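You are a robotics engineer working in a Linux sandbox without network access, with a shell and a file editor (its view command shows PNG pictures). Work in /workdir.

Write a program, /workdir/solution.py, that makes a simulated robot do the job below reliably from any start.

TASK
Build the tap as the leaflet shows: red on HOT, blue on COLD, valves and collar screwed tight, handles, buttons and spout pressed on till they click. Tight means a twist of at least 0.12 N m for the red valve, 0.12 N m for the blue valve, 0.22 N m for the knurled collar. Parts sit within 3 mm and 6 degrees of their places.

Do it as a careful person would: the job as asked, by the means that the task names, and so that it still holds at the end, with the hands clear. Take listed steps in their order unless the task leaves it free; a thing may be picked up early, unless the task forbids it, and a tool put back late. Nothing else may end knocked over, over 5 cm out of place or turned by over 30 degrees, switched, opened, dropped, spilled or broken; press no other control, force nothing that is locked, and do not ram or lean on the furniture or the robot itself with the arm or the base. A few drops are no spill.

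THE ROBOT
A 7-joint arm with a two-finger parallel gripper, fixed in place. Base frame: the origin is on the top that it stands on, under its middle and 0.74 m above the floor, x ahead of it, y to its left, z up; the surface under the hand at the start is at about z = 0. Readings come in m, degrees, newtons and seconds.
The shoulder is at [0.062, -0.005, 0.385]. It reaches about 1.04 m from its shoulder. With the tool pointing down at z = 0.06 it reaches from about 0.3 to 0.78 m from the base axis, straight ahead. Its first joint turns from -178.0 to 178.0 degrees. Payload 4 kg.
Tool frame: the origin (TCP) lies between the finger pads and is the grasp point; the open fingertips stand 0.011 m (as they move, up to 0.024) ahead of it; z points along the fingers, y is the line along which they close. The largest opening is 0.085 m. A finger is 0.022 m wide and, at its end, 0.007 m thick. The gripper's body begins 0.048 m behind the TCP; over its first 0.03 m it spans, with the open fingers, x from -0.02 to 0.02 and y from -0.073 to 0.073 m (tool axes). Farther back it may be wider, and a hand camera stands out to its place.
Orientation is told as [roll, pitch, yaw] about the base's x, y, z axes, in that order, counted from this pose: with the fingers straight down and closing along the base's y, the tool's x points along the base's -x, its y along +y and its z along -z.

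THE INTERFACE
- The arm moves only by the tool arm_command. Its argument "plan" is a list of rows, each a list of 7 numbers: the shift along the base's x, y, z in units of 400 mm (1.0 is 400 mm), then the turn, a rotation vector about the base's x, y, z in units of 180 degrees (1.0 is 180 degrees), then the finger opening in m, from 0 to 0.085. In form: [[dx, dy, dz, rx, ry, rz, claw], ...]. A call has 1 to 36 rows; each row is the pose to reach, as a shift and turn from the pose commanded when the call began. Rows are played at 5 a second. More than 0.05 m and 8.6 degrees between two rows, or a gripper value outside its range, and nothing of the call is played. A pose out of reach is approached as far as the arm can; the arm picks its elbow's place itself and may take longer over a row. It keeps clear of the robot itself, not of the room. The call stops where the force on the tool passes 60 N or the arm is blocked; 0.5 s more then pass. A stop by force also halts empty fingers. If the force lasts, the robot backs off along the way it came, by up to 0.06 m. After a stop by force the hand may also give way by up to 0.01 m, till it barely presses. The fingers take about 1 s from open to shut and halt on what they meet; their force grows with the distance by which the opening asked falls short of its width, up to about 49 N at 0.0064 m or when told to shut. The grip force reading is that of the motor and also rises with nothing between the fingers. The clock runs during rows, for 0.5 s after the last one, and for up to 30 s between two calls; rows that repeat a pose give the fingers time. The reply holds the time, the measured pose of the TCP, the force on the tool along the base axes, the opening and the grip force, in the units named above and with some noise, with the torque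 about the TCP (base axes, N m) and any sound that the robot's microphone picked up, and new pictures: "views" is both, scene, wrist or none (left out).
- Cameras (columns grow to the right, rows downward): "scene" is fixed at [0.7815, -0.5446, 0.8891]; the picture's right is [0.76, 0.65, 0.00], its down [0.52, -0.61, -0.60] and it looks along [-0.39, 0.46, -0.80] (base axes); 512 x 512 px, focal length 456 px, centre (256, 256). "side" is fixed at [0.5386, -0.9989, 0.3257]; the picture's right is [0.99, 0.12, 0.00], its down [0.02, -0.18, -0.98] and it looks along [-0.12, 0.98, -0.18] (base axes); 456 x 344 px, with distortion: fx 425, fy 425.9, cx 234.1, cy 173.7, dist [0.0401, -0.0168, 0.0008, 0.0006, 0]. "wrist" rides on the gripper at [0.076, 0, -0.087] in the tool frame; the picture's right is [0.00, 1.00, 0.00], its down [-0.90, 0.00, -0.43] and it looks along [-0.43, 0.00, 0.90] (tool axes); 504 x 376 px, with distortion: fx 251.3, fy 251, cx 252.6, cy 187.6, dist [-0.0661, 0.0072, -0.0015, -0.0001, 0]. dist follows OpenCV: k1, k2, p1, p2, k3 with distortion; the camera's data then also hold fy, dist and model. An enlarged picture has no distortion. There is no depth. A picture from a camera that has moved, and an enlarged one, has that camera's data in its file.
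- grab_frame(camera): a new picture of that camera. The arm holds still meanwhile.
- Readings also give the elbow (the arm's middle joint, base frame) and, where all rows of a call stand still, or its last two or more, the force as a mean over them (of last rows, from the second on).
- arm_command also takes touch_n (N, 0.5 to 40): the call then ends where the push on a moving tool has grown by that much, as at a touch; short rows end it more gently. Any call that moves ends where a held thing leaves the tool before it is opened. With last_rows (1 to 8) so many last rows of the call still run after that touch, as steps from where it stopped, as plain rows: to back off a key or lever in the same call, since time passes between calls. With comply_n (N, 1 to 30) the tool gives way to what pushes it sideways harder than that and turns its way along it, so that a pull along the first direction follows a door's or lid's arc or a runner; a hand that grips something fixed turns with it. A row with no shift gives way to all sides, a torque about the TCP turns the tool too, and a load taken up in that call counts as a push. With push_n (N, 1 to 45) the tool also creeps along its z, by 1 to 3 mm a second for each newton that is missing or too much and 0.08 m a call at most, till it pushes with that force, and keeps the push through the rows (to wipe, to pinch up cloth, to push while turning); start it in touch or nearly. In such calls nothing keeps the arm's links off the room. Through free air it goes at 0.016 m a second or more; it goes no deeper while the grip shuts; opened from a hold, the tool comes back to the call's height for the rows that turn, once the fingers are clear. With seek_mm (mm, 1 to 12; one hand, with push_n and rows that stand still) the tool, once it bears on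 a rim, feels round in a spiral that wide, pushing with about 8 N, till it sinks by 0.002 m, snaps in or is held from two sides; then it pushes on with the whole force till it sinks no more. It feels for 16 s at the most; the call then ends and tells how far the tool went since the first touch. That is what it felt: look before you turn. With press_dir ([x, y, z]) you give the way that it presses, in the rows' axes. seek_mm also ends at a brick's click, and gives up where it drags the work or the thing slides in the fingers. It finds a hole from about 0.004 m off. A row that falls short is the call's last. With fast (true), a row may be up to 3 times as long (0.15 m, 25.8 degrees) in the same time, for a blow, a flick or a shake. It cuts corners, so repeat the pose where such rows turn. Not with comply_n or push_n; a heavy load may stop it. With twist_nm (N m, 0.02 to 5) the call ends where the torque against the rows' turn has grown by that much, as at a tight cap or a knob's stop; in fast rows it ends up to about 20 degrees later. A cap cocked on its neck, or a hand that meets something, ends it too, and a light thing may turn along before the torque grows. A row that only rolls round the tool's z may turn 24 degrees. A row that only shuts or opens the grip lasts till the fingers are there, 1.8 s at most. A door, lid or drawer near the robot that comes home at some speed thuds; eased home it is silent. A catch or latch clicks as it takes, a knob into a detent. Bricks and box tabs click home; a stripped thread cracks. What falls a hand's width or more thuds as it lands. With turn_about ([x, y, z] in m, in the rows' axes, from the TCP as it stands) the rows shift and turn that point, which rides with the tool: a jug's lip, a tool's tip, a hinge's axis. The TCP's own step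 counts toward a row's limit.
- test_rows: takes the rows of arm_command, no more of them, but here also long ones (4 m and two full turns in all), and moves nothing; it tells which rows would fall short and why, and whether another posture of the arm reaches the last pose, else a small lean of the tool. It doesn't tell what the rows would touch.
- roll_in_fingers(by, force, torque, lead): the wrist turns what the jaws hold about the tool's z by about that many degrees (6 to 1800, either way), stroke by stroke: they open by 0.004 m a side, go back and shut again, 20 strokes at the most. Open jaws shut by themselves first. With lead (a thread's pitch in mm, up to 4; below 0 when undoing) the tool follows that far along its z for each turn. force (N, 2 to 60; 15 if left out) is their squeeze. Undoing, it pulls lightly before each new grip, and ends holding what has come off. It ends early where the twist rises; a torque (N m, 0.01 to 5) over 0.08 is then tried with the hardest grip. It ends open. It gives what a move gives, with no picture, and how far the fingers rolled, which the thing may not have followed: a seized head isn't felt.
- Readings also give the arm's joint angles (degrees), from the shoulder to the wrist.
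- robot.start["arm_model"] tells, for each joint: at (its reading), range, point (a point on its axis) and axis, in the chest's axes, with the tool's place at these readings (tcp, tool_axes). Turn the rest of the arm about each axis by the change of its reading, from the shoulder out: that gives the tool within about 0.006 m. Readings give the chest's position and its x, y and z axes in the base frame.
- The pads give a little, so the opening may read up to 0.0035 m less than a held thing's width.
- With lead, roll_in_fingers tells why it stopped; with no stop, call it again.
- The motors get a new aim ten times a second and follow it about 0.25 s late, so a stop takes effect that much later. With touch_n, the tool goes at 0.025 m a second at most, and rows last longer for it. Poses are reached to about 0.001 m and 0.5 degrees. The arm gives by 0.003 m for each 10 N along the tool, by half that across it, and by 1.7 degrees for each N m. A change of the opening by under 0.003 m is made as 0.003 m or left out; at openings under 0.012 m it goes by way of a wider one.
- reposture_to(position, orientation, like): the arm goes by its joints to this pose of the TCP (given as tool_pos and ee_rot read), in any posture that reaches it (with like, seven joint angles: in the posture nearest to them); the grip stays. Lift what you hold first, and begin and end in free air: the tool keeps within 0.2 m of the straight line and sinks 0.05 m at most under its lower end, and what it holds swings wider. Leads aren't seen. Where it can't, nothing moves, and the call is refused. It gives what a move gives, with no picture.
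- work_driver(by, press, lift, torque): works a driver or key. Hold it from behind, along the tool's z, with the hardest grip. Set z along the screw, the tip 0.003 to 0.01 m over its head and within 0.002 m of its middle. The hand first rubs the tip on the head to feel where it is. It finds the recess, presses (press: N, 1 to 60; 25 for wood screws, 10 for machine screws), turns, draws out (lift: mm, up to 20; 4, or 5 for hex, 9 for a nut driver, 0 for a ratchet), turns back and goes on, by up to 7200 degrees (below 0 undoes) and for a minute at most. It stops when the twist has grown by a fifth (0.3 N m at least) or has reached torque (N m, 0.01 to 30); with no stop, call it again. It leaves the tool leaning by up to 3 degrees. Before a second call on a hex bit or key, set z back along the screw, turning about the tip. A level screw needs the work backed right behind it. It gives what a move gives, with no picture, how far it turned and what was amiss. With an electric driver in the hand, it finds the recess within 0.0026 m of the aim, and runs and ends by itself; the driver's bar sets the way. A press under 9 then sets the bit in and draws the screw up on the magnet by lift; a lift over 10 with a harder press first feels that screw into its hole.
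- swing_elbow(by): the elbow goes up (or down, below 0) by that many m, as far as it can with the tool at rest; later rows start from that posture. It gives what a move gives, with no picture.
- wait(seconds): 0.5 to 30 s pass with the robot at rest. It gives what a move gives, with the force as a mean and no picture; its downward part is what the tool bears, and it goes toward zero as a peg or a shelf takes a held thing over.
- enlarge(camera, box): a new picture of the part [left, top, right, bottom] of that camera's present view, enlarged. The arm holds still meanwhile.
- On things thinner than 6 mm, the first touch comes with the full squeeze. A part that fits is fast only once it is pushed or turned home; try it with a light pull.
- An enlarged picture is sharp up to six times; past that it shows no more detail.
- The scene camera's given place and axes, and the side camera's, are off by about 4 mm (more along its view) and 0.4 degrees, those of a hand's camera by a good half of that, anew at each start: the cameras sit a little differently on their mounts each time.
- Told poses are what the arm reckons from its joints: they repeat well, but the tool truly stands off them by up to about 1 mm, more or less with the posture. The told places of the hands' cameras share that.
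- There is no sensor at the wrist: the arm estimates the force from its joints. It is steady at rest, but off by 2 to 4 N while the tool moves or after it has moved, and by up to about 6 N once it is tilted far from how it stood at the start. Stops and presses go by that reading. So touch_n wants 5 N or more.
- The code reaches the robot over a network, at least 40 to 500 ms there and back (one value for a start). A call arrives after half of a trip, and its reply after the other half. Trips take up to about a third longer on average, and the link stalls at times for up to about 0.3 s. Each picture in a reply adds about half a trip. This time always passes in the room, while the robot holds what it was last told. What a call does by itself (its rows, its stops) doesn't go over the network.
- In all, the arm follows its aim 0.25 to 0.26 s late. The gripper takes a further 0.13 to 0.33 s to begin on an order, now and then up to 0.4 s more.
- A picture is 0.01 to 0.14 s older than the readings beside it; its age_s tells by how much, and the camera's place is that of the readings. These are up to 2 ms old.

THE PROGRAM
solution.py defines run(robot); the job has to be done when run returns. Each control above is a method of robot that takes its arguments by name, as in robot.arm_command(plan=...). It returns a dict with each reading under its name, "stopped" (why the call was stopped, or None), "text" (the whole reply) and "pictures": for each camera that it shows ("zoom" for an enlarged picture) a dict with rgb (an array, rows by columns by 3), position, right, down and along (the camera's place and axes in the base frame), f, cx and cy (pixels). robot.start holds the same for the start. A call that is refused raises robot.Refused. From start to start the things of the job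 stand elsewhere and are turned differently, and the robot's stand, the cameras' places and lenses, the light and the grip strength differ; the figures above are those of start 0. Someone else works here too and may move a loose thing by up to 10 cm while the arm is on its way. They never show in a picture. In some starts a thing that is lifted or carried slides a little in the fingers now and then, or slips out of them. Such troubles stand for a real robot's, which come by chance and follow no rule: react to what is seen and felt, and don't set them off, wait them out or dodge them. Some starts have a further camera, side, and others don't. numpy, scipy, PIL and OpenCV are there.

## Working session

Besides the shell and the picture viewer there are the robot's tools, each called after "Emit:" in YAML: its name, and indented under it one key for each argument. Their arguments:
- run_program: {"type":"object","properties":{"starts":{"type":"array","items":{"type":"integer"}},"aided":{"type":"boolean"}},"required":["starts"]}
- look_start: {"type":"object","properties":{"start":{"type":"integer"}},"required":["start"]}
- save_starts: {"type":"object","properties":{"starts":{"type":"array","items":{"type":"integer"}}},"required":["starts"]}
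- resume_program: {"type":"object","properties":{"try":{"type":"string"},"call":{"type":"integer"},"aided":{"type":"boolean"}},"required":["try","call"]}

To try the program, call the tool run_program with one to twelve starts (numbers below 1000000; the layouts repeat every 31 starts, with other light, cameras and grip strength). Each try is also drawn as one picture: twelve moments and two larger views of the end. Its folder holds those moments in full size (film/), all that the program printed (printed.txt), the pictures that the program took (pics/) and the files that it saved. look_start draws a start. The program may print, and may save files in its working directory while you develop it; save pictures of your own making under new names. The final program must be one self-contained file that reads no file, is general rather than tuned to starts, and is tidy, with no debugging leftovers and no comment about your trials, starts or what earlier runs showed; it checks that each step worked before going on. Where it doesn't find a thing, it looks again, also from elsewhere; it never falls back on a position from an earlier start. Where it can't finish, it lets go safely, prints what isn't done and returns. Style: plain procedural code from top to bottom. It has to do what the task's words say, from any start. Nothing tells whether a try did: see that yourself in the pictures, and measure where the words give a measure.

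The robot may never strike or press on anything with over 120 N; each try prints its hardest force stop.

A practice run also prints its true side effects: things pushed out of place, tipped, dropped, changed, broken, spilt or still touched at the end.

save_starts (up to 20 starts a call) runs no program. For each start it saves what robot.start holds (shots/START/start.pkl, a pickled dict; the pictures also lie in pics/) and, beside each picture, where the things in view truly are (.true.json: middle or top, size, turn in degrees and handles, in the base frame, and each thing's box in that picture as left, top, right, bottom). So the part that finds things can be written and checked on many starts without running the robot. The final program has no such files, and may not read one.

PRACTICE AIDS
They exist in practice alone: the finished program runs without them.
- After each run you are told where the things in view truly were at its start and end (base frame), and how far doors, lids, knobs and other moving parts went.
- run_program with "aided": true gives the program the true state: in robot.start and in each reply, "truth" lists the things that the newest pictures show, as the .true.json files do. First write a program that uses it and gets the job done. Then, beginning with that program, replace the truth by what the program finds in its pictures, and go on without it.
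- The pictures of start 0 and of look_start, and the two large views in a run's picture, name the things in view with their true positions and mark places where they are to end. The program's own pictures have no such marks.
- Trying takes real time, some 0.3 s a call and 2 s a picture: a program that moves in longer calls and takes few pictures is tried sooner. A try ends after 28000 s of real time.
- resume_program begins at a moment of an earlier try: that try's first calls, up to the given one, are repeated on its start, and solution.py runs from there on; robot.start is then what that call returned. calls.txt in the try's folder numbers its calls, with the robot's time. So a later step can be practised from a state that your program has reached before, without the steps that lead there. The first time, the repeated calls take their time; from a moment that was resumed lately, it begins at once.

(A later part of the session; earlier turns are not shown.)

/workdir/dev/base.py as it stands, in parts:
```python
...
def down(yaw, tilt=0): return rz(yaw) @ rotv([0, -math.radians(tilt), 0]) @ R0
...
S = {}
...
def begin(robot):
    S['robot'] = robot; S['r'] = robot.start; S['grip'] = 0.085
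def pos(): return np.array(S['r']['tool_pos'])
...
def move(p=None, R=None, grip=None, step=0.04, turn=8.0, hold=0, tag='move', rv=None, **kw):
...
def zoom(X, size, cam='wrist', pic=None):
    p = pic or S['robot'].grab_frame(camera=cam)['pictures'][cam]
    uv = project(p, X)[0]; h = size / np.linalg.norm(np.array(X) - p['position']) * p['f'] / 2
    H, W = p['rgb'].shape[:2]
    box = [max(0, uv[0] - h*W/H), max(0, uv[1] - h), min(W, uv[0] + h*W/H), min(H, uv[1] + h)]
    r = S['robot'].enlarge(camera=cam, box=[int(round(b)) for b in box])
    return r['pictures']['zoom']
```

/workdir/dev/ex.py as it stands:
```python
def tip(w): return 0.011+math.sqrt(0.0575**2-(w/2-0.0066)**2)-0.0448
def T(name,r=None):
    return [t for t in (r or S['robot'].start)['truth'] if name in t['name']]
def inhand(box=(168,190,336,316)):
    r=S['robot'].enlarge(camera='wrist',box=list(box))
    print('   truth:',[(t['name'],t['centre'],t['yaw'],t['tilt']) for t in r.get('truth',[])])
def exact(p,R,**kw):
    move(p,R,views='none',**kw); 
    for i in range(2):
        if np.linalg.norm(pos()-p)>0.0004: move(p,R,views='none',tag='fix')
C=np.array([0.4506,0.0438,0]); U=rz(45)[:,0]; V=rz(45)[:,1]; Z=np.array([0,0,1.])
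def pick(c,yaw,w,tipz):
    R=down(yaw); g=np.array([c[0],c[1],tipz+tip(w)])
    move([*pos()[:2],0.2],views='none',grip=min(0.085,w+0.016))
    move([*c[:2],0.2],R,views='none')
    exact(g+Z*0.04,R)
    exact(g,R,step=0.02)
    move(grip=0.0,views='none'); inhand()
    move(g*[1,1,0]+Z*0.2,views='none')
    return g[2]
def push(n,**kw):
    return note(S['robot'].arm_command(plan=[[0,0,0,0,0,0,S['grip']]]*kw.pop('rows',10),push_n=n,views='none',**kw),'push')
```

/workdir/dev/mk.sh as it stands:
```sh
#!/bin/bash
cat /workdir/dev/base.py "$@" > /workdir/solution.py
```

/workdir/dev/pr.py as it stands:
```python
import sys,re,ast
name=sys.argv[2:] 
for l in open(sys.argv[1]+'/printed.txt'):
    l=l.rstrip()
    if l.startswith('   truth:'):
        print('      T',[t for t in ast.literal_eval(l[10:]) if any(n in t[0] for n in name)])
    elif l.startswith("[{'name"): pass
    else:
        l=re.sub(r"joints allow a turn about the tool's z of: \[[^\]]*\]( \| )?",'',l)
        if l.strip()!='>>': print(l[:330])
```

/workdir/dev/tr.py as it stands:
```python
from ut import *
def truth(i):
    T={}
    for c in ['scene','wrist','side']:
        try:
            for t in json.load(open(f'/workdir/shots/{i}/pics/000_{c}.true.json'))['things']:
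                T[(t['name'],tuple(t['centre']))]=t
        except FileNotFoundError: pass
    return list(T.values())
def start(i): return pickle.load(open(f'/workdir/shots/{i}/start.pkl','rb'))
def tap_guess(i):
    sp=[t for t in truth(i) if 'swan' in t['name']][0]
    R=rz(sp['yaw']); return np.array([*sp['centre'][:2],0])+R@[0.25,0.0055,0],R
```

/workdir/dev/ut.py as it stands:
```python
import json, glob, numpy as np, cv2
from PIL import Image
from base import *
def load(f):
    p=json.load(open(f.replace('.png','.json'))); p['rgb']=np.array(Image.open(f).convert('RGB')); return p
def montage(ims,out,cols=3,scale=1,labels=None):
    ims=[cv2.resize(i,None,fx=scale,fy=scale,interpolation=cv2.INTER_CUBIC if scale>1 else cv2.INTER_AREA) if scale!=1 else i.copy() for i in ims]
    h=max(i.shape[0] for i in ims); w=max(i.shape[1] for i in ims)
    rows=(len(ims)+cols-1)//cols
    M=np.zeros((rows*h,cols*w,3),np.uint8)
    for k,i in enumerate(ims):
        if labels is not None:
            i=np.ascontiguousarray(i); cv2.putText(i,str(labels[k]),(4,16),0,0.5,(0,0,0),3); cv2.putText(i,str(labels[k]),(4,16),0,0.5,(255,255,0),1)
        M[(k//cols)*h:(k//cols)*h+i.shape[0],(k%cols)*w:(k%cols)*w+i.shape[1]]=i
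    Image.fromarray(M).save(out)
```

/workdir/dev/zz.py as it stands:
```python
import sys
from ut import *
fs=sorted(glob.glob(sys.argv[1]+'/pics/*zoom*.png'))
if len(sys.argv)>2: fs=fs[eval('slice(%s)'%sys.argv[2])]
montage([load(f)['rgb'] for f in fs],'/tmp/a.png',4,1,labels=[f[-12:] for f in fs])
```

Emit:
resume_program:
  try: "010_start2"
  call: 194
  aided: true

```text
start 2: the program ran to its end; ended at 481 s after 25 calls; force stops 0; side effects: none; picture: runs/011_start2/film.png
truly, at the start (base frame, m): valve shroud middle [0.7, 0.107, 0.01], turned 97.0 degrees; valve shroud middle [0.498, -0.183, 0.01], turned -170.0 degrees; white spout liner middle [0.386, 0.066, 0.016], turned -62.0 degrees; red valve middle [0.543, -0.238, 0.012], turned -87.0 degrees; red cross handle middle [0.74, 0.192, 0.011], turned -132.0 degrees; red index button middle [0.609, 0.249, 0.008], turned -55.0 degrees; blue valve middle [0.526, -0.017, 0.012], turned -66.0 degrees; blue cross handle middle [0.797, 0.028, 0.011], turned 121.0 degrees; blue index button middle [0.567, -0.088, 0.008], turned -7.0 degrees; knurled collar middle [0.707, 0.303, 0.012], turned 105.0 degrees; swan neck spout middle [0.278, -0.137, 0.081], turned 45.0 degrees; leaflet middle [0.317, 0.24, 0.133], turned 45.0 degrees
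truly, at the end (base frame, m): valve shroud middle [0.7, 0.107, 0.01], turned 97.0 degrees; valve shroud middle [0.389, -0.021, 0.08], turned -171.0 degrees; white spout liner middle [0.453, 0.043, 0.076], turned -61.0 degrees; red cross handle middle [0.389, -0.021, 0.104], turned -135.0 degrees; red index button middle [0.389, -0.021, 0.118], turned -55.0 degrees; blue valve middle [0.526, -0.017, 0.012], turned -66.0 degrees; blue cross handle middle [0.797, 0.028, 0.011], turned 121.0 degrees; blue index button middle [0.567, -0.088, 0.008], turned -7.0 degrees; knurled collar middle [0.453, 0.043, 0.083], turned 40.0 degrees; swan neck spout middle [0.278, -0.137, 0.081], turned 45.0 degrees; leaflet middle [0.317, 0.24, 0.133], turned 45.0 degrees
('swan neck spout', [0.278, -0.137, 0.081], 45.0, 3), ('leaflet', [0.317, 0.24, 0.133], 45.0, 0)]
tw t=463.4 [0.4528, 0.0412, 0.0978] [-0.1, -0.3, 135.2] F [0.7, 0.3, 2.4] T [-0.23, 0.46, -0.35] w 0.0429 40.6 J [13.0, 41.7, 10.5, 117.0, -18.9, 22.9, -32.5] stopped in row 3: the torque grew by the amount asked; the commanded pose is now the measured one
     >> joints allow a turn about the tool's z of: [190.0, -290.0] | stopped in row 3: the torque grew by the amount asked; the commanded pose is now the measured one
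   truth: [('valve shroud', [0.7, 0.107, 0.01], 97.0, 0), ('valve shroud', [0.389, -0.021, 0.08], -171.0, 0), ('white spout liner', [0.453, 0.043, 0.076], -61.0, 0), ('red cross handle', [0.389, -0.021, 0.104], -135.0, 0), ('red index button', [0.389, -0.021, 0.118], -55.0, 0), ('blue valve', [0.526, -0.017, 0.012], -66.0, 90), ('blue cross handle', [0.797, 0.028, 0.011], 121.0, 0), ('blue index button', [0.567, -0.088, 0.008], -7.0, 0), ('knurled collar', [0.453, 0.043, 0.083], 40.0, 0), ('swan neck spout', [0.278, -0.137, 0.081], 45.0, 3), ('leaflet', [0.317, 0.24, 0.133], 45.0, 0)]
move t=465.4 [0.4528, 0.0412, 0.0977] [-0.1, -0.3, 135.5] F [-0.1, 0.0, 1.8] T [0.05, 0.12, -0.11] w 0.06 0.0 J [13.0, 41.7, 10.4, 117.0, -18.8, 22.9, -32.3] 
     >> mean force: [-0.1, -0.02, 1.79] | joints allow a turn about the tool's z of: [190.0, -290.0]
move t=467.7 [0.4524, 0.0415, 0.2469] [0.3, 0.0, 134.9] F [0.3, 0.5, 0.2] T [-0.3, 0.21, -0.22] w 0.06 0.1 J [20.3, 23.7, 19.3, 110.4, -10.1, 47.8, -40.8] 
     >> joints allow a turn about the tool's z of: [190.0, -290.0]
move t=469.9 [0.2776, -0.1365, 0.2812] [-0.3, 0.1, 135.0] F [-1.3, 1.1, 0.8] T [-0.17, -0.12, -0.02] w 0.06 0.1 J [-3.6, 3.1, 30.7, 130.2, -2.5, 47.0, -9.1] 
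     >> joints allow a turn about the tool's z of: [170.0, -180.0]
move t=473.9 [0.2784, -0.1373, 0.2808] [0.1, -0.2, -134.8] F [-0.4, -0.3, 0.5] T [0.22, 0.06, -0.11] w 0.06 0.0 J [-9.3, 3.4, 24.2, 129.8, -1.6, 47.0, 79.8] 
     >> joints allow a turn about the tool's z of: [260.0, -90.0]
move t=476.6 [0.3204, -0.0946, 0.261] [-0.3, 30.0, -135.1] F [-1.1, 0.0, -0.1] T [-0.03, -0.1, -0.11] w 0.06 0.0 J [-42.6, 12.1, 13.0, 136.3, -45.4, 48.3, 136.3] 
     >> joints allow a turn about the tool's z of: [360.0, -40.0]
move t=479.7 [0.3205, -0.0946, 0.2612] [0.3, 20.0, -179.9] F [0.5, -0.3, 1.4] T [0.08, 0.15, 0.01] w 0.06 0.1 J [-25.9, -0.9, 5.5, 144.6, -28.6, 21.2, 56.9] 
     >> joints allow a turn about the tool's z of: [230.0, -120.0]
```

```bash
cd /workdir; python dev/pr.py runs/011_start2 liner collar | cut -c1-420 | head -30; tail -26 runs/011_start2/calls.txt; cd dev; python zz.py ../runs/011_start2 -8,None
```

```text
roll t=413.8 [0.4523, 0.0418, 0.0997] [0.0, -0.5, 135.3] F [-0.3, -0.1, 0.7] T [0.02, -0.05, -0.16] w 0.0641 0.0 J [12.9, 41.5, 10.3, 116.9, -18.4, 23.5, -32.9]
     >> mean force: [-0.31, -0.05, 0.69] | fingers rolled: 720.0 | strokes: 6
bottom 0.07196406568716071
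      T [('white spout liner', [0.453, 0.043, 0.075], -61.0, 0), ('knurled collar', [0.453, 0.043, 0.084], 39.0, 0)]
roll t=457.7 [0.4526, 0.0415, 0.0979] [0.0, -0.3, 135.8] F [0.3, -0.1, 1.0] T [0.04, 0.24, -0.14] w 0.0641 0.0 J [13.0, 41.7, 10.4, 116.9, -18.6, 23.1, -32.2] the twist at the wrist rose to the torque asked for
     >> mean force: [0.48, -0.14, 0.93] | fingers rolled: 350.0 | strokes: 5 | stopped: the twist at the wrist rose to the torque asked for
bottom 0.07016406568716071
      T [('white spout liner', [0.453, 0.043, 0.076], -61.0, 0), ('knurled collar', [0.453, 0.043, 0.083], 40.0, 0)]
move t=460.9 [0.4526, 0.0414, 0.0979] [-0.1, -0.3, 136.0] F [0.2, -0.5, 3.2] T [-0.18, 0.58, -0.22] w 0.0429 40.1 J [13.0, 41.7, 10.3, 117.0, -18.6, 23.0, -32.0]
     >> mean force: [0.26, -0.2, 1.43] | 
tw t=461.9 [0.4526, 0.0414, 0.0979] [-0.1, -0.3, 135.4] F [0.9, 0.2, 2.0] T [-0.17, 0.55, -0.45] w 0.0429 40.0 J [13.0, 41.7, 10.4, 117.0, -18.8, 23.0, -32.4] stopped in row 2: the torque grew by the amount asked; the commanded pose is now the measured one
     >> stopped in row 2: the torque grew by the amount asked; the commanded pose is now the measured one
      T [('white spout liner', [0.453, 0.043, 0.076], -61.0, 0), ('knurled collar', [0.453, 0.043, 0.083], 40.0, 0)]
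tw t=463.4 [0.4528, 0.0412, 0.0978] [-0.1, -0.3, 135.2] F [0.7, 0.3, 2.4] T [-0.23, 0.46, -0.35] w 0.0429 40.6 J [13.0, 41.7, 10.5, 117.0, -18.9, 22.9, -32.5] stopped in row 3: the torque grew by the amount asked; the commanded pose is now the measured one
     >> stopped in row 3: the torque grew by the amount asked; the commanded pose is now the measured one
      T [('white spout liner', [0.453, 0.043, 0.076], -61.0, 0), ('knurled collar', [0.453, 0.043, 0.083], 40.0, 0)]
move t=465.4 [0.4528, 0.0412, 0.0977] [-0.1, -0.3, 135.5] F [-0.1, 0.0, 1.8] T [0.05, 0.12, -0.11] w 0.06 0.0 J [13.0, 41.7, 10.4, 117.0, -18.8, 22.9, -32.3]
     >> mean force: [-0.1, -0.02, 1.79] | 
move t=467.7 [0.4524, 0.0415, 0.2469] [0.3, 0.0, 134.9] F [0.3, 0.5, 0.2] T [-0.3, 0.21, -0.22] w 0.06 0.1 J [20.3, 23.7, 19.3, 110.4, -10.1, 47.8, -40.8]
move t=469.9 [0.2776, -0.1365, 0.2812] [-0.3, 0.1, 135.0] F [-1.3, 1.1, 0.8] T [-0.17, -0.12, -0.02] w 0.06 0.1 J [-3.6, 3.1, 30.7, 130.2, -2.5, 47.0, -9.1]
move t=473.9 [0.2784, -0.1373, 0.2808] [0.1, -0.2, -134.8] F [-0.4, -0.3, 0.5] T [0.22, 0.06, -0.11] w 0.06 0.0 J [-9.3, 3.4, 24.2, 129.8, -1.6, 47.0, 79.8]
move t=476.6 [0.3204, -0.0946, 0.261] [-0.3, 30.0, -135.1] F [-1.1, 0.0, -0.1] T [-0.03, -0.1, -0.11] w 0.06 0.0 J [-42.6, 12.1, 13.0, 136.3, -45.4, 48.3, 136.3]
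move t=479.7 [0.3205, -0.0946, 0.2612] [0.3, 20.0, -179.9] F [0.5, -0.3, 1.4] T [0.08, 0.15, 0.01] w 0.06 0.1 J [-25.9, -0.9, 5.5, 144.6, -28.6, 21.2, 56.9]
194 350.4 s enlarge
195 413.8 s roll_in_fingers
196 414.0 s enlarge
197 457.7 s roll_in_fingers
198 457.9 s enlarge
199 458.2 s grab_frame
200 458.6 s enlarge
201 460.9 s arm_command
202 461.9 s arm_command
203 462.2 s enlarge
204 463.4 s arm_command
205 463.7 s enlarge
206 465.4 s arm_command
207 467.7 s arm_command
208 469.9 s arm_command
209 470.2 s grab_frame
210 470.6 s enlarge
211 473.9 s arm_command
212 474.2 s grab_frame
213 474.5 s enlarge
214 476.6 s arm_command
215 476.9 s grab_frame
216 477.2 s enlarge
217 479.7 s arm_command
218 480.1 s grab_frame
219 480.4 s enlarge
```

View /tmp/a.png

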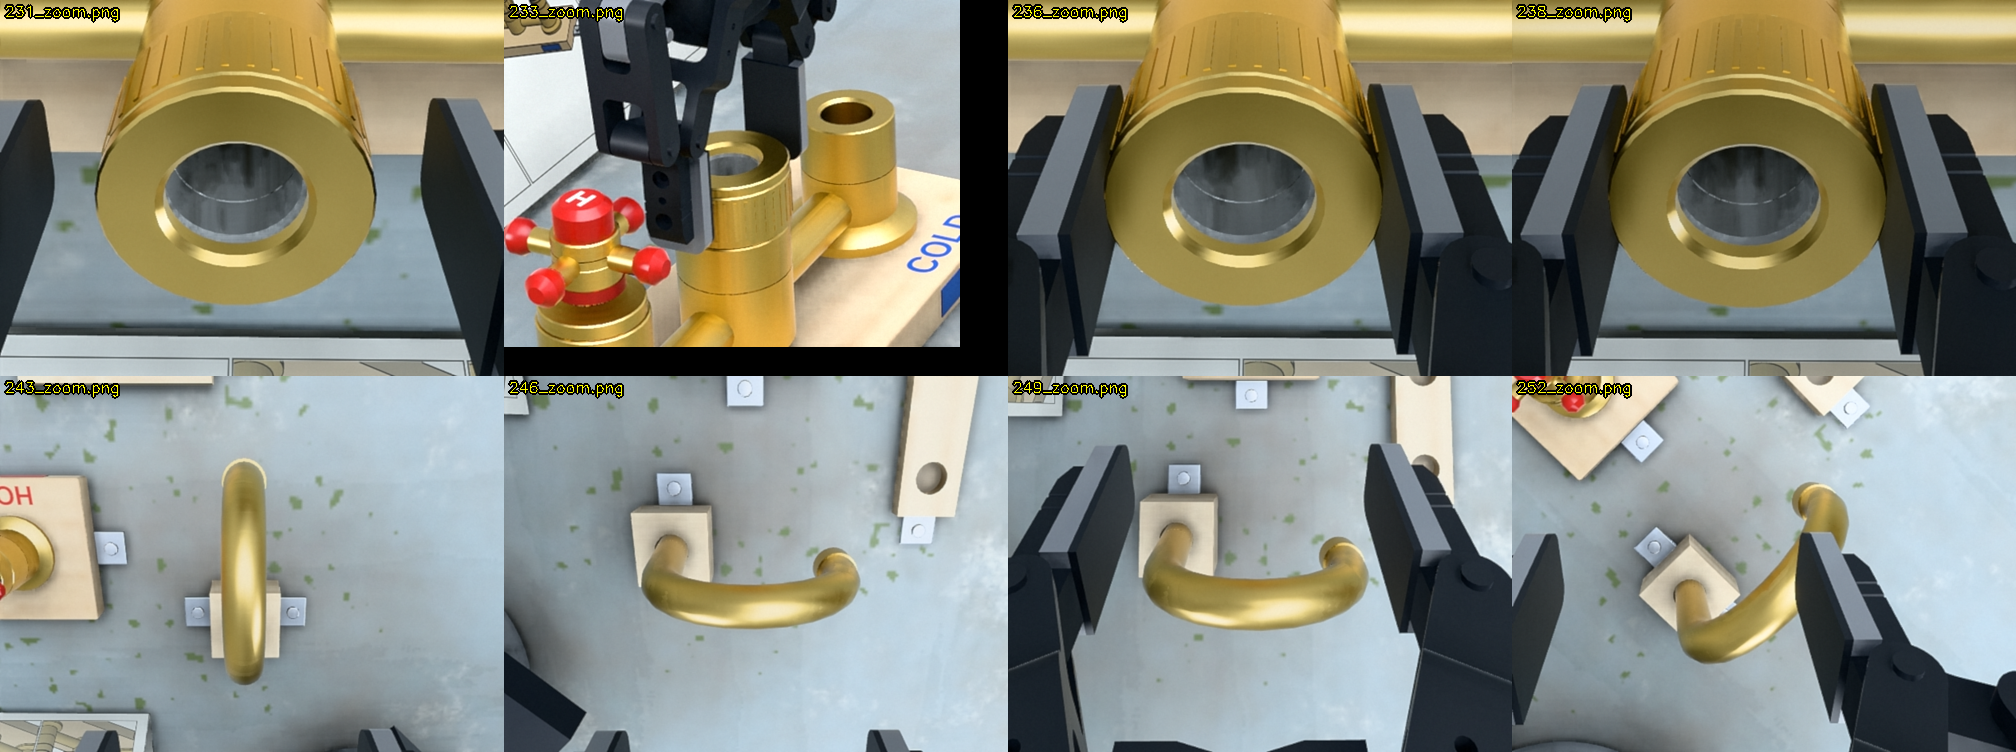

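```bash
cd /workdir; cat > dev/e10.py <<'E'
def run(robot):
    begin(robot); S['grip']=0.045
    H=np.array([0.3886,-0.0214,0]); M=H+0.09*U+[0.0003,0.0003,0]
    sp=np.array([0.278,-0.137,0.081])+[0.001,-0.001,0]
    ax=Z*math.cos(math.radians(3))-V*math.sin(math.radians(3)); 
    foot=sp*[1,1,0]+0.057*V+Z*0.0048
    h=0.107
    move(foot+0.25*ax,down(225),views='none')
    R=down(315,3); print(R[:,2],ax)
    move(foot+0.25*ax,R,views='none')
    exact(foot+(h+0.05)*ax,R); inhand((126,100,378,288))
    exact(foot+h*ax,R,step=0.01); inhand((126,100,378,288))
    move(grip=0,views='none'); inhand((126,100,378,288))
    move(pos()+ax*0.06,step=0.01,views='none'); inhand((126,100,378,288))
    move(pos()*[1,1,0]+Z*(h+0.16),down(315),views='none')
    move(M+Z*(h+0.16),down(315),views='none')
    exact(M+Z*(h+0.105),down(315)); inhand((126,100,378,288)); inhand((200,130,304,208))
    zoom(M+Z*0.15,0.25,'side'); zoom(M+Z*0.10,0.08,'side')
    move(M+Z*(h+0.05),step=0.002,touch_n=6,views='none',tag='spout'); print('bottom',pos()[2]-h); inhand((126,100,378,288))
    for n in (10,15,20,25,30,35,40,45):
        r=push(n,rows=10); print('bottom',pos()[2]-h); inhand((126,100,378,288))
        if 'heard' in r['text']: break
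    zoom(M+Z*0.15,0.25,'side')
E
dev/mk.sh dev/ex.py dev/e10.py
```

```text
(no output)
```

Emit:
resume_program:
  try: "011_start2"
  call: 211
  aided: true

```text
start 2: the program ran to its end; ended at 539 s after 45 calls; force stops 0; side effects: mixer collar is still touched; picture: runs/012_start2/film.png
truly, at the start (base frame, m): valve shroud middle [0.7, 0.107, 0.01], turned 97.0 degrees; valve shroud middle [0.498, -0.183, 0.01], turned -170.0 degrees; white spout liner middle [0.386, 0.066, 0.016], turned -62.0 degrees; red valve middle [0.543, -0.238, 0.012], turned -87.0 degrees; red cross handle middle [0.74, 0.192, 0.011], turned -132.0 degrees; red index button middle [0.609, 0.249, 0.008], turned -55.0 degrees; blue valve middle [0.526, -0.017, 0.012], turned -66.0 degrees; blue cross handle middle [0.797, 0.028, 0.011], turned 121.0 degrees; blue index button middle [0.567, -0.088, 0.008], turned -7.0 degrees; knurled collar middle [0.707, 0.303, 0.012], turned 105.0 degrees; swan neck spout middle [0.278, -0.137, 0.081], turned 45.0 degrees; leaflet middle [0.317, 0.24, 0.133], turned 45.0 degrees
truly, at the end (base frame, m): valve shroud middle [0.7, 0.107, 0.01], turned 97.0 degrees; valve shroud middle [0.389, -0.021, 0.08], turned -171.0 degrees; white spout liner middle [0.453, 0.043, 0.076], turned -61.0 degrees; red cross handle middle [0.389, -0.021, 0.104], turned -135.0 degrees; red index button middle [0.389, -0.021, 0.118], turned -55.0 degrees; blue valve middle [0.526, -0.017, 0.012], turned -66.0 degrees; blue cross handle middle [0.797, 0.028, 0.011], turned 121.0 degrees; blue index button middle [0.567, -0.088, 0.008], turned -7.0 degrees; knurled collar middle [0.453, 0.043, 0.083], turned 40.0 degrees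; swan neck spout middle [0.278, -0.137, 0.081], turned 45.0 degrees; leaflet middle [0.317, 0.24, 0.133], turned 45.0 degrees
7.2] 
     >> mean force: [-9.05, -0.03, 34.78] | joints allow a turn about the tool's z of: [290.0, -110.0]
bottom 0.011200000000000002
   truth: [('valve shroud', [0.7, 0.107, 0.01], 97.0, 0), ('valve shroud', [0.389, -0.021, 0.08], -171.0, 0), ('white spout liner', [0.453, 0.043, 0.076], -61.0, 0), ('red cross handle', [0.389, -0.021, 0.104], -135.0, 0), ('red index button', [0.389, -0.021, 0.118], -55.0, 0), ('blue valve', [0.526, -0.017, 0.012], -66.0, 90), ('blue cross handle', [0.797, 0.028, 0.011], 121.0, 0), ('blue index button', [0.567, -0.088, 0.008], -7.0, 0), ('knurled collar', [0.453, 0.043, 0.083], 40.0, 0), ('swan neck spout', [0.278, -0.137, 0.081], 45.0, 3), ('leaflet', [0.317, 0.24, 0.133], 45.0, 0)]
push t=535.1 [0.4523, 0.0429, 0.1181] [0.0, -1.0, -44.8] F [-10.3, 0.1, 40.0] T [-0.36, -0.06, -0.02] w 0.0 30.2 J [153.7, -47.8, 135.7, 118.3, 58.2, 38.5, 76.9] 
     >> mean force: [-10.3, 0.07, 39.68] | joints allow a turn about the tool's z of: [290.0, -110.0]
bottom 0.011099999999999999
   truth: [('valve shroud', [0.7, 0.107, 0.01], 97.0, 0), ('valve shroud', [0.389, -0.021, 0.08], -171.0, 0), ('white spout liner', [0.453, 0.043, 0.076], -61.0, 0), ('red cross handle', [0.389, -0.021, 0.104], -135.0, 0), ('red index button', [0.389, -0.021, 0.118], -55.0, 0), ('blue valve', [0.526, -0.017, 0.012], -66.0, 90), ('blue cross handle', [0.797, 0.028, 0.011], 121.0, 0), ('blue index button', [0.567, -0.088, 0.008], -7.0, 0), ('knurled collar', [0.453, 0.043, 0.083], 40.0, 0), ('swan neck spout', [0.278, -0.137, 0.081], 45.0, 3), ('leaflet', [0.317, 0.24, 0.133], 45.0, 0)]
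push t=538.1 [0.4523, 0.0429, 0.1181] [0.0, -1.1, -44.8] F [-11.7, 0.1, 45.0] T [-0.38, -0.09, -0.04] w 0.0 31.1 J [153.8, -47.7, 135.8, 118.4, 58.5, 38.4, 76.6] 
     >> mean force: [-11.59, 0.09, 44.74] | joints allow a turn about the tool's z of: [290.0, -110.0]
bottom 0.011099999999999999
   truth: [('valve shroud', [0.7, 0.107, 0.01], 97.0, 0), ('valve shroud', [0.389, -0.021, 0.08], -171.0, 0), ('white spout liner', [0.453, 0.043, 0.076], -61.0, 0), ('red cross handle', [0.389, -0.021, 0.104], -135.0, 0), ('red index button', [0.389, -0.021, 0.118], -55.0, 0), ('blue valve', [0.526, -0.017, 0.012], -66.0, 90), ('blue cross handle', [0.797, 0.028, 0.011], 121.0, 0), ('blue index button', [0.567, -0.088, 0.008], -7.0, 0), ('knurled collar', [0.453, 0.043, 0.083], 40.0, 0), ('swan neck spout', [0.278, -0.137, 0.081], 45.0, 3), ('leaflet', [0.317, 0.24, 0.133], 45.0, 0)]
```

```bash
cd /workdir; python dev/pr.py runs/012_start2 swan | cut -c1-320 | head -50; cd dev; python zz.py ../runs/012_start2 -18,-6
```

```text
move t=475.6 [0.2477, -0.1073, 0.2546] [-0.1, 0.4, -134.9] F [-0.8, 0.4, 1.2] T [0.03, -0.05, -0.15] w 0.0452 0.1 J [-8.3, 1.5, 23.1, 138.8, -1.5, 39.9, 77.6]
[ 0.03700711 -0.03700711 -0.99862953] [ 0.03700711 -0.03700711  0.99862953]
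move t=478.8 [0.2482, -0.1067, 0.2544] [0.1, -3.2, -45.1] F [-1.0, 0.7, 0.6] T [-0.18, -0.05, -0.06] w 0.0452 0.0 J [-8.5, -0.6, 20.2, 141.0, 1.7, 36.5, 162.2]
move t=485.2 [0.2491, -0.1056, 0.2005] [-0.7, -1.3, -45.2] F [-0.5, 0.6, 0.8] T [-0.19, 0.12, -0.07] w 0.0452 0.0 J [91.0, -30.4, 102.1, 146.2, 53.9, 39.5, 101.6]
     >> out of reach, approached as far as the arm can: row 2 (row 2: joint 4 at its end (1 is at the shoulder); short by 0.007 m and 0.0 degrees) | 
fix t=486.5 [0.2491, -0.1057, 0.2006] [-0.7, -1.3, -45.2] F [-0.5, 0.6, 0.9] T [-0.19, 0.12, -0.07] w 0.0452 0.1 J [91.0, -30.4, 102.1, 146.2, 53.9, 39.5, 101.6]
     >> out of reach, approached as far as the arm can: row 1 (row 1: joint 4 at its end (1 is at the shoulder); short by 0.038 m and 2.0 degrees) | 
fix t=487.7 [0.2501, -0.1071, 0.1969] [-0.7, -1.2, -45.2] F [-0.5, 0.0, 0.9] T [-0.06, 0.11, 0.0] w 0.0452 0.2 J [92.5, -30.3, 104.7, 146.2, 54.7, 38.4, 101.6]
     >> out of reach, approached as far as the arm can: row 1 (row 1: joint 4 at its end (1 is at the shoulder); short by 0.038 m and 2.0 degrees) | 
      T [('swan neck spout', [0.278, -0.137, 0.081], 45.0, 3)]
move t=489.2 [0.2508, -0.1074, 0.1951] [-0.5, -1.1, -45.2] F [-0.4, -0.3, 1.6] T [0.04, 0.12, -0.08] w 0.0452 0.0 J [93.1, -30.0, 106.3, 146.2, 54.7, 37.3, 102.5]
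     >> out of reach, approached as far as the arm can: row 1 (row 1: joint 4 at its end (1 is at the shoulder); short by 0.007 m and 0.0 degrees) | 
fix t=490.5 [0.2513, -0.1076, 0.1921] [-0.6, -0.9, -45.2] F [-0.3, -0.1, 1.1] T [-0.01, 0.06, -0.12] w 0.0452 0.1 J [94.8, -29.6, 108.9, 146.2, 54.9, 36.2, 102.8]
     >> out of reach, approached as far as the arm can: row 1 (row 1: joint 4 at its end (1 is at the shoulder); short by 0.025 m and 1.0 degrees) | 
fix t=491.7 [0.252, -0.1079, 0.1889] [-0.7, -0.8, -45.2] F [-0.5, 0.5, 0.7] T [-0.19, -0.01, -0.13] w 0.0452 0.0 J [96.5, -29.0, 111.7, 146.2, 54.9, 34.7, 103.5]
     >> out of reach, approached as far as the arm can: row 1 (row 1: joint 4 at its end (1 is at the shoulder); short by 0.024 m and 1.0 degrees) | 
      T [('swan neck spout', [0.278, -0.137, 0.081], 45.0, 3)]
move t=494.1 [0.252, -0.1078, 0.1889] [-0.7, -0.8, -45.2] F [-0.5, 0.4, 0.7] T [-0.19, -0.01, -0.13] w 0.0 32.5 J [96.5, -29.0, 111.7, 146.2, 54.9, 34.7, 103.5]
     >> mean force: [-0.46, 0.46, 0.67] | 
      T [('swan neck spout', [0.278, -0.137, 0.081], 45.0, 3)]
move t=497.7 [0.2526, -0.1094, 0.248] [-0.3, -2.2, -45.2] F [-0.5, -0.5, 0.4] T [0.05, -0.01, -0.23] w 0.0 32.5 J [73.4, -23.8, 84.9, 141.4, 36.7, 45.4, 118.9]
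      T [('swan neck spout', [0.278, -0.137, 0.081], 45.0, 3)]
move t=499.2 [0.2529, -0.1096, 0.2668] [0.2, -0.1, -44.9] F [-0.6, 0.1, 0.0] T [-0.11, 0.0, 0.05] w 0.0 33.1 J [70.1, -26.2, 79.7, 137.6, 33.2, 52.3, 121.9]
move t=501.3 [0.4525, 0.0432, 0.2666] [-0.2, 0.1, -44.9] F [-0.4, 0.2, 0.0] T [-0.04, -0.03, -0.17] w 0.0 33.0 J [141.1, -34.1, 117.3, 109.6, 35.6, 58.9, 95.5]
move t=502.4 [0.4517, 0.0419, 0.2119] [-0.1, 0.1, -44.8] F [-0.6, -0.2, 1.8] T [0.02, 0.11, 0.06] w 0.0 32.7 J [145.1, -38.7, 123.3, 113.9, 42.2, 51.0, 90.4]
fix t=504.1 [0.4525, 0.0433, 0.2127] [0.4, -0.2, -45.3] F [-1.3, -0.2, 1.0] T [-0.04, 0.05, -0.02] w 0.0 33.0 J [145.1, -38.4, 123.3, 114.3, 42.4, 50.2, 89.6]
fix t=505.1 [0.4529, 0.0419, 0.2116] [0.0, 0.0, -44.8] F [-1.1, -0.1, 0.7] T [-0.09, 0.22, -0.02] w 0.0 33.0 J [145.1, -38.9, 123.3, 113.8, 42.4, 51.0, 90.2]
      T [('swan neck spout', [0.278, -0.137, 0.081], 45.0, 3)]
      T [('swan neck spout', [0.278, -0.137, 0.081], 45.0, 3)]
spout t=513.5 [0.4519, 0.0431, 0.1567] [0.0, 0.1, -44.9] F [-1.3, 0.0, 0.4] T [0.0, -0.22, -0.07] w 0.0 32.6 J [149.8, -44.0, 130.3, 116.7, 50.1, 43.6, 84.1]
bottom 0.04970000000000001
      T [('swan neck spout', [0.278, -0.137, 0.081], 45.0, 3)]
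push t=516.5 [0.4524, 0.0431, 0.1206] [0.0, 0.1, -44.8] F [-1.1, 0.7, 0.8] T [-0.13, 0.01, -0.01] w 0.0 32.9 J [152.6, -47.9, 134.7, 117.6, 56.1, 39.3, 79.4]
     >> mean force: [-0.49, 0.21, 0.19] | 
bottom 0.013600000000000001
      T [('swan neck spout', [0.278, -0.137, 0.081], 45.0, 3)]
push t=519.6 [0.4525, 0.0427, 0.1183] [0.0, -0.4, -44.9] F [-4.4, 0.0, 15.6] T [-0.18, 0.01, 0.01] w 0.0 30.6 J [153.1, -48.1, 135.3, 117.9, 57.2, 38.8, 78.2]
     >> mean force: [-3.95, 0.1, 13.88] | 
bottom 0.011300000000000004
      T [('swan neck spout', [0.278, -0.137, 0.081], 45.0, 3)]
push t=522.7 [0.4525, 0.0427, 0.1183] [0.0, -0.5, -44.9] F [-5.5, -0.1, 20.6] T [-0.22, 0.0, -0.02] w 0.0 31.0 J [153.2, -48.0, 135.4, 118.0, 57.5, 38.8, 77.9]
     >> mean force: [-5.37, -0.06, 19.87] | 
bottom 0.011300000000000004
      T [('swan neck spout', [0.278, -0.137, 0.081], 45.0, 3)]
push t=525.8 [0.4525, 0.0428, 0.1182] [0.0, -0.6, -44.9] F [-6.6, -0.1, 25.2] T [-0.25, -0.02, 0.0] w 0.0 30.8 J [153.3, -48.0, 135.4, 118.0, 57.6, 38.7, 77.7]
     >> mean force: [-6.57, -0.12, 24.9] | 
bottom 0.011200000000000002
      T [('swan neck spout', [0.278, -0.137, 0.081], 45.0, 3)]
push t=528.9 [0.4524, 0.0428, 0.1182] [0.0, -0.7, -44.8] F [-7.9, -0.1, 30.2] T [-0.28, -0.04, -0.01] w 0.0 30.6 J [153.5, -47.9, 135.5, 118.1, 57.8, 38.6, 77.4]
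     >> mean force: [-7.79, -0.09, 29.81] | 
```

View /tmp/a.png

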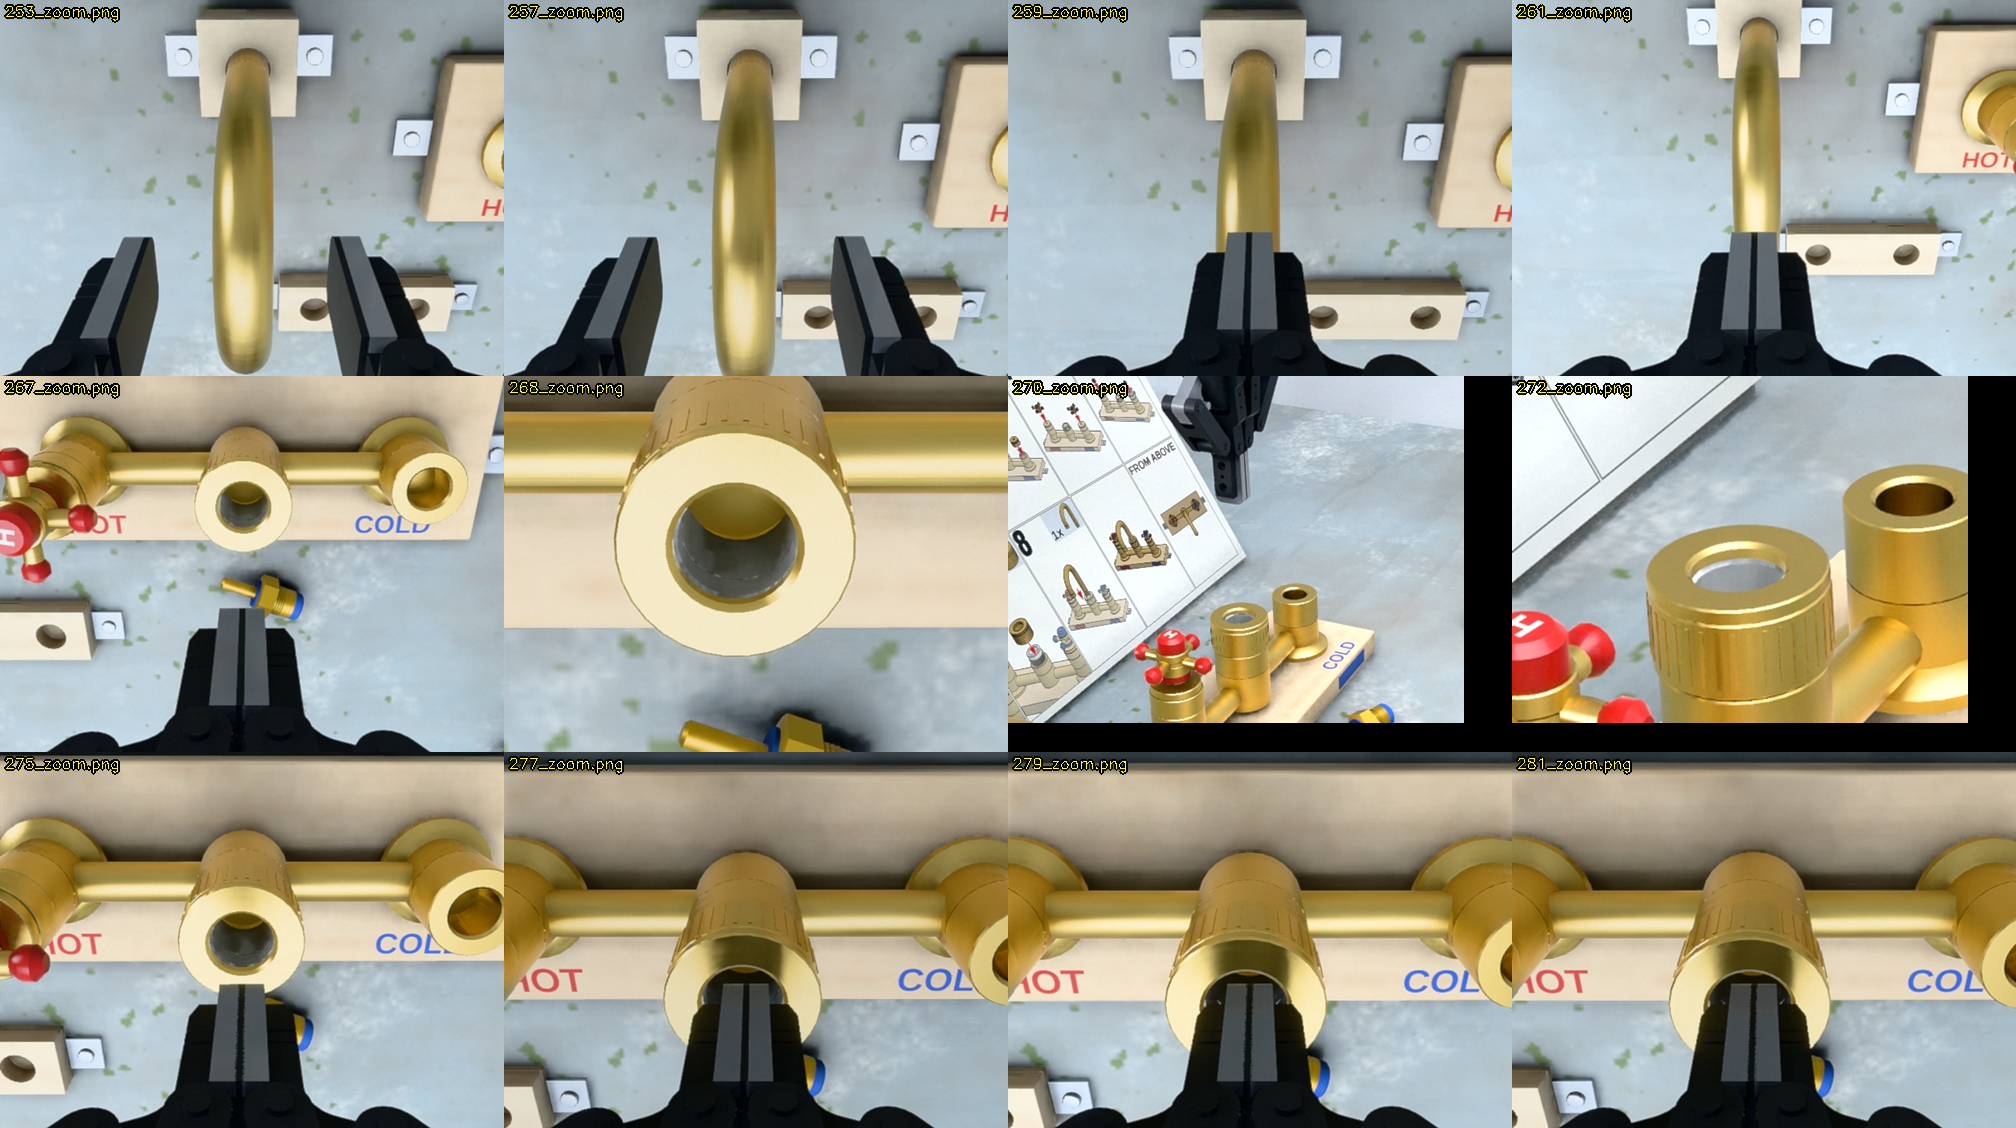

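```bash
cd /workdir/dev; cat > /tmp/v.py <<'E'
import sys; sys.path.insert(0,'/workdir/dev')
from tr import *
ims=[start(i)['pictures']['scene']['rgb'] for i in range(12)]
montage(ims,'/tmp/a.png',4,1,labels=range(12))
for i in range(16):
    c,R=tap_guess(i); s=start(i)
    print(i,c.round(3),round(np.degrees(math.atan2(R[1,0],R[0,0]))),'base in tap',((-c)@R).round(2),'scene cam in tap',((np.array(s['pictures']['scene']['position'])-c)@R).round(2),s['tool_pos'],s['joint angles'], [t['centre'][2] for t in truth(i) if 'collar' in t['name']])
E
python /tmp/v.py
```

```text
0 [ 0.504 -0.062  0.   ] -45 base in tap [-0.4  -0.31  0.  ] scene cam in tap [ 0.54 -0.14  0.89] [0.5404, -0.0589, 0.2811] [20.4, 35.1, 44.5, 91.0, -26.4, 64.8, -149.6] [0.012]
1 [0.4   0.312 0.   ] 0 base in tap [-0.4  -0.31  0.  ] scene cam in tap [ 0.46 -0.48  0.86] [0.5424, -0.0891, 0.3495] [18.9, 32.6, 49.5, 82.6, -25.0, 76.2, -147.9] [0.012]
2 [0.451 0.044 0.   ] 45 base in tap [-0.35  0.29  0.  ] scene cam in tap [ 0.54 -0.44  0.82] [0.5218, -0.0521, 0.3578] [26.3, 29.2, 52.3, 87.1, -23.7, 75.3, -151.6] [0.012]
3 [0.522 0.115 0.   ] 45 base in tap [-0.45  0.29  0.  ] scene cam in tap [ 0.58 -0.57  0.64] [0.5212, -0.0305, 0.3029] [30.1, 33.4, 54.0, 93.6, -28.7, 67.9, -149.5] [0.012]
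4 [0.4   0.212 0.   ] 0 base in tap [-0.4  -0.21  0.  ] scene cam in tap [ 0.63 -0.18  0.86] [0.346, 0.3013, 0.3788] [43.5, 16.5, -3.8, 92.2, 1.1, 71.5, 132.6] [0.012]
5 [0.504 0.062 0.   ] -135 base in tap [ 0.4  -0.31  0.  ] scene cam in tap [-0.43 -0.65  1.17] [0.5841, 0.0651, 0.2718] [-20.0, 46.6, -52.0, 79.8, 37.1, 71.4, 145.1] [0.012]
6 [ 0.557 -0.221  0.   ] 135 base in tap [0.55 0.24 0.  ] scene cam in tap [ 0.67 -0.15  0.89] [0.3659, -0.375, 0.3779] [-40.1, 25.4, 17.1, 79.6, -7.5, 76.0, -122.7] [0.012]
7 [0.486 0.08  0.   ] 45 base in tap [-0.4   0.29  0.  ] scene cam in tap [ 0.47 -0.55  0.89] [0.4491, 0.2422, 0.381] [14.5, 24.0, -26.0, 83.3, 10.7, 75.1, 138.7] [0.012]
8 [0.574 0.132 0.   ] -135 base in tap [ 0.5  -0.31  0.  ] scene cam in tap [-0.45 -0.5   0.84] [0.4369, -0.1654, 0.3795] [11.7, 19.2, 48.7, 94.2, -15.0, 73.4, -140.2] [0.012]
9 [ 0.504 -0.062  0.   ] -45 base in tap [-0.4  -0.31  0.  ] scene cam in tap [ 0.61 -0.38  0.84] [0.5197, 0.2418, 0.3675] [10.6, 34.0, -31.1, 71.6, 17.1, 79.0, 139.5] [0.012]
10 [ 0.557 -0.292  0.   ] 135 base in tap [0.6  0.19 0.  ] scene cam in tap [-0.7  -0.4   1.07] [0.5434, -0.0082, 0.3519] [40.0, 44.3, 79.8, 84.2, -43.5, 87.1, -141.4] [0.012]
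11 [0.522 0.186 0.   ] 45 base in tap [-0.5   0.24  0.  ] scene cam in tap [ 0.68 -0.37  0.79] [0.5318, -0.1933, 0.3168] [-3.0, 33.4, 32.6, 81.7, -18.4, 70.2, -142.4] [0.012]
12 [0.6   0.212 0.   ] 0 base in tap [-0.6  -0.21  0.  ] scene cam in tap [ 0.46 -0.51  0.7 ] [0.5424, 0.035, 0.3187] [-27.8, 39.2, -56.1, 85.0, 33.2, 73.4, 148.2] [0.012]
13 [ 0.557 -0.291  0.   ] 135 base in tap [0.6  0.19 0.  ] scene cam in tap [-0.51 -0.4   0.83] [0.5156, 0.1503, 0.3405] [-9.3, 33.6, -45.9, 83.5, 24.5, 73.2, 141.1] [0.012]
14 [0.486 0.151 0.   ] 45 base in tap [-0.45  0.24  0.  ] scene cam in tap [ 0.59 -0.43  0.78] [0.4894, -0.1623, 0.3185] [7.2, 28.6, 42.7, 92.4, -20.6, 67.2, -139.9] [0.012]
15 [0.486 0.221 0.   ] 45 base in tap [-0.5   0.19  0.  ] scene cam in tap [ 0.53 -0.61  0.73] [0.5039, 0.1287, 0.3499] [-15.2, 32.3, -51.1, 86.0, 25.6, 74.0, 141.4] [0.012]
```

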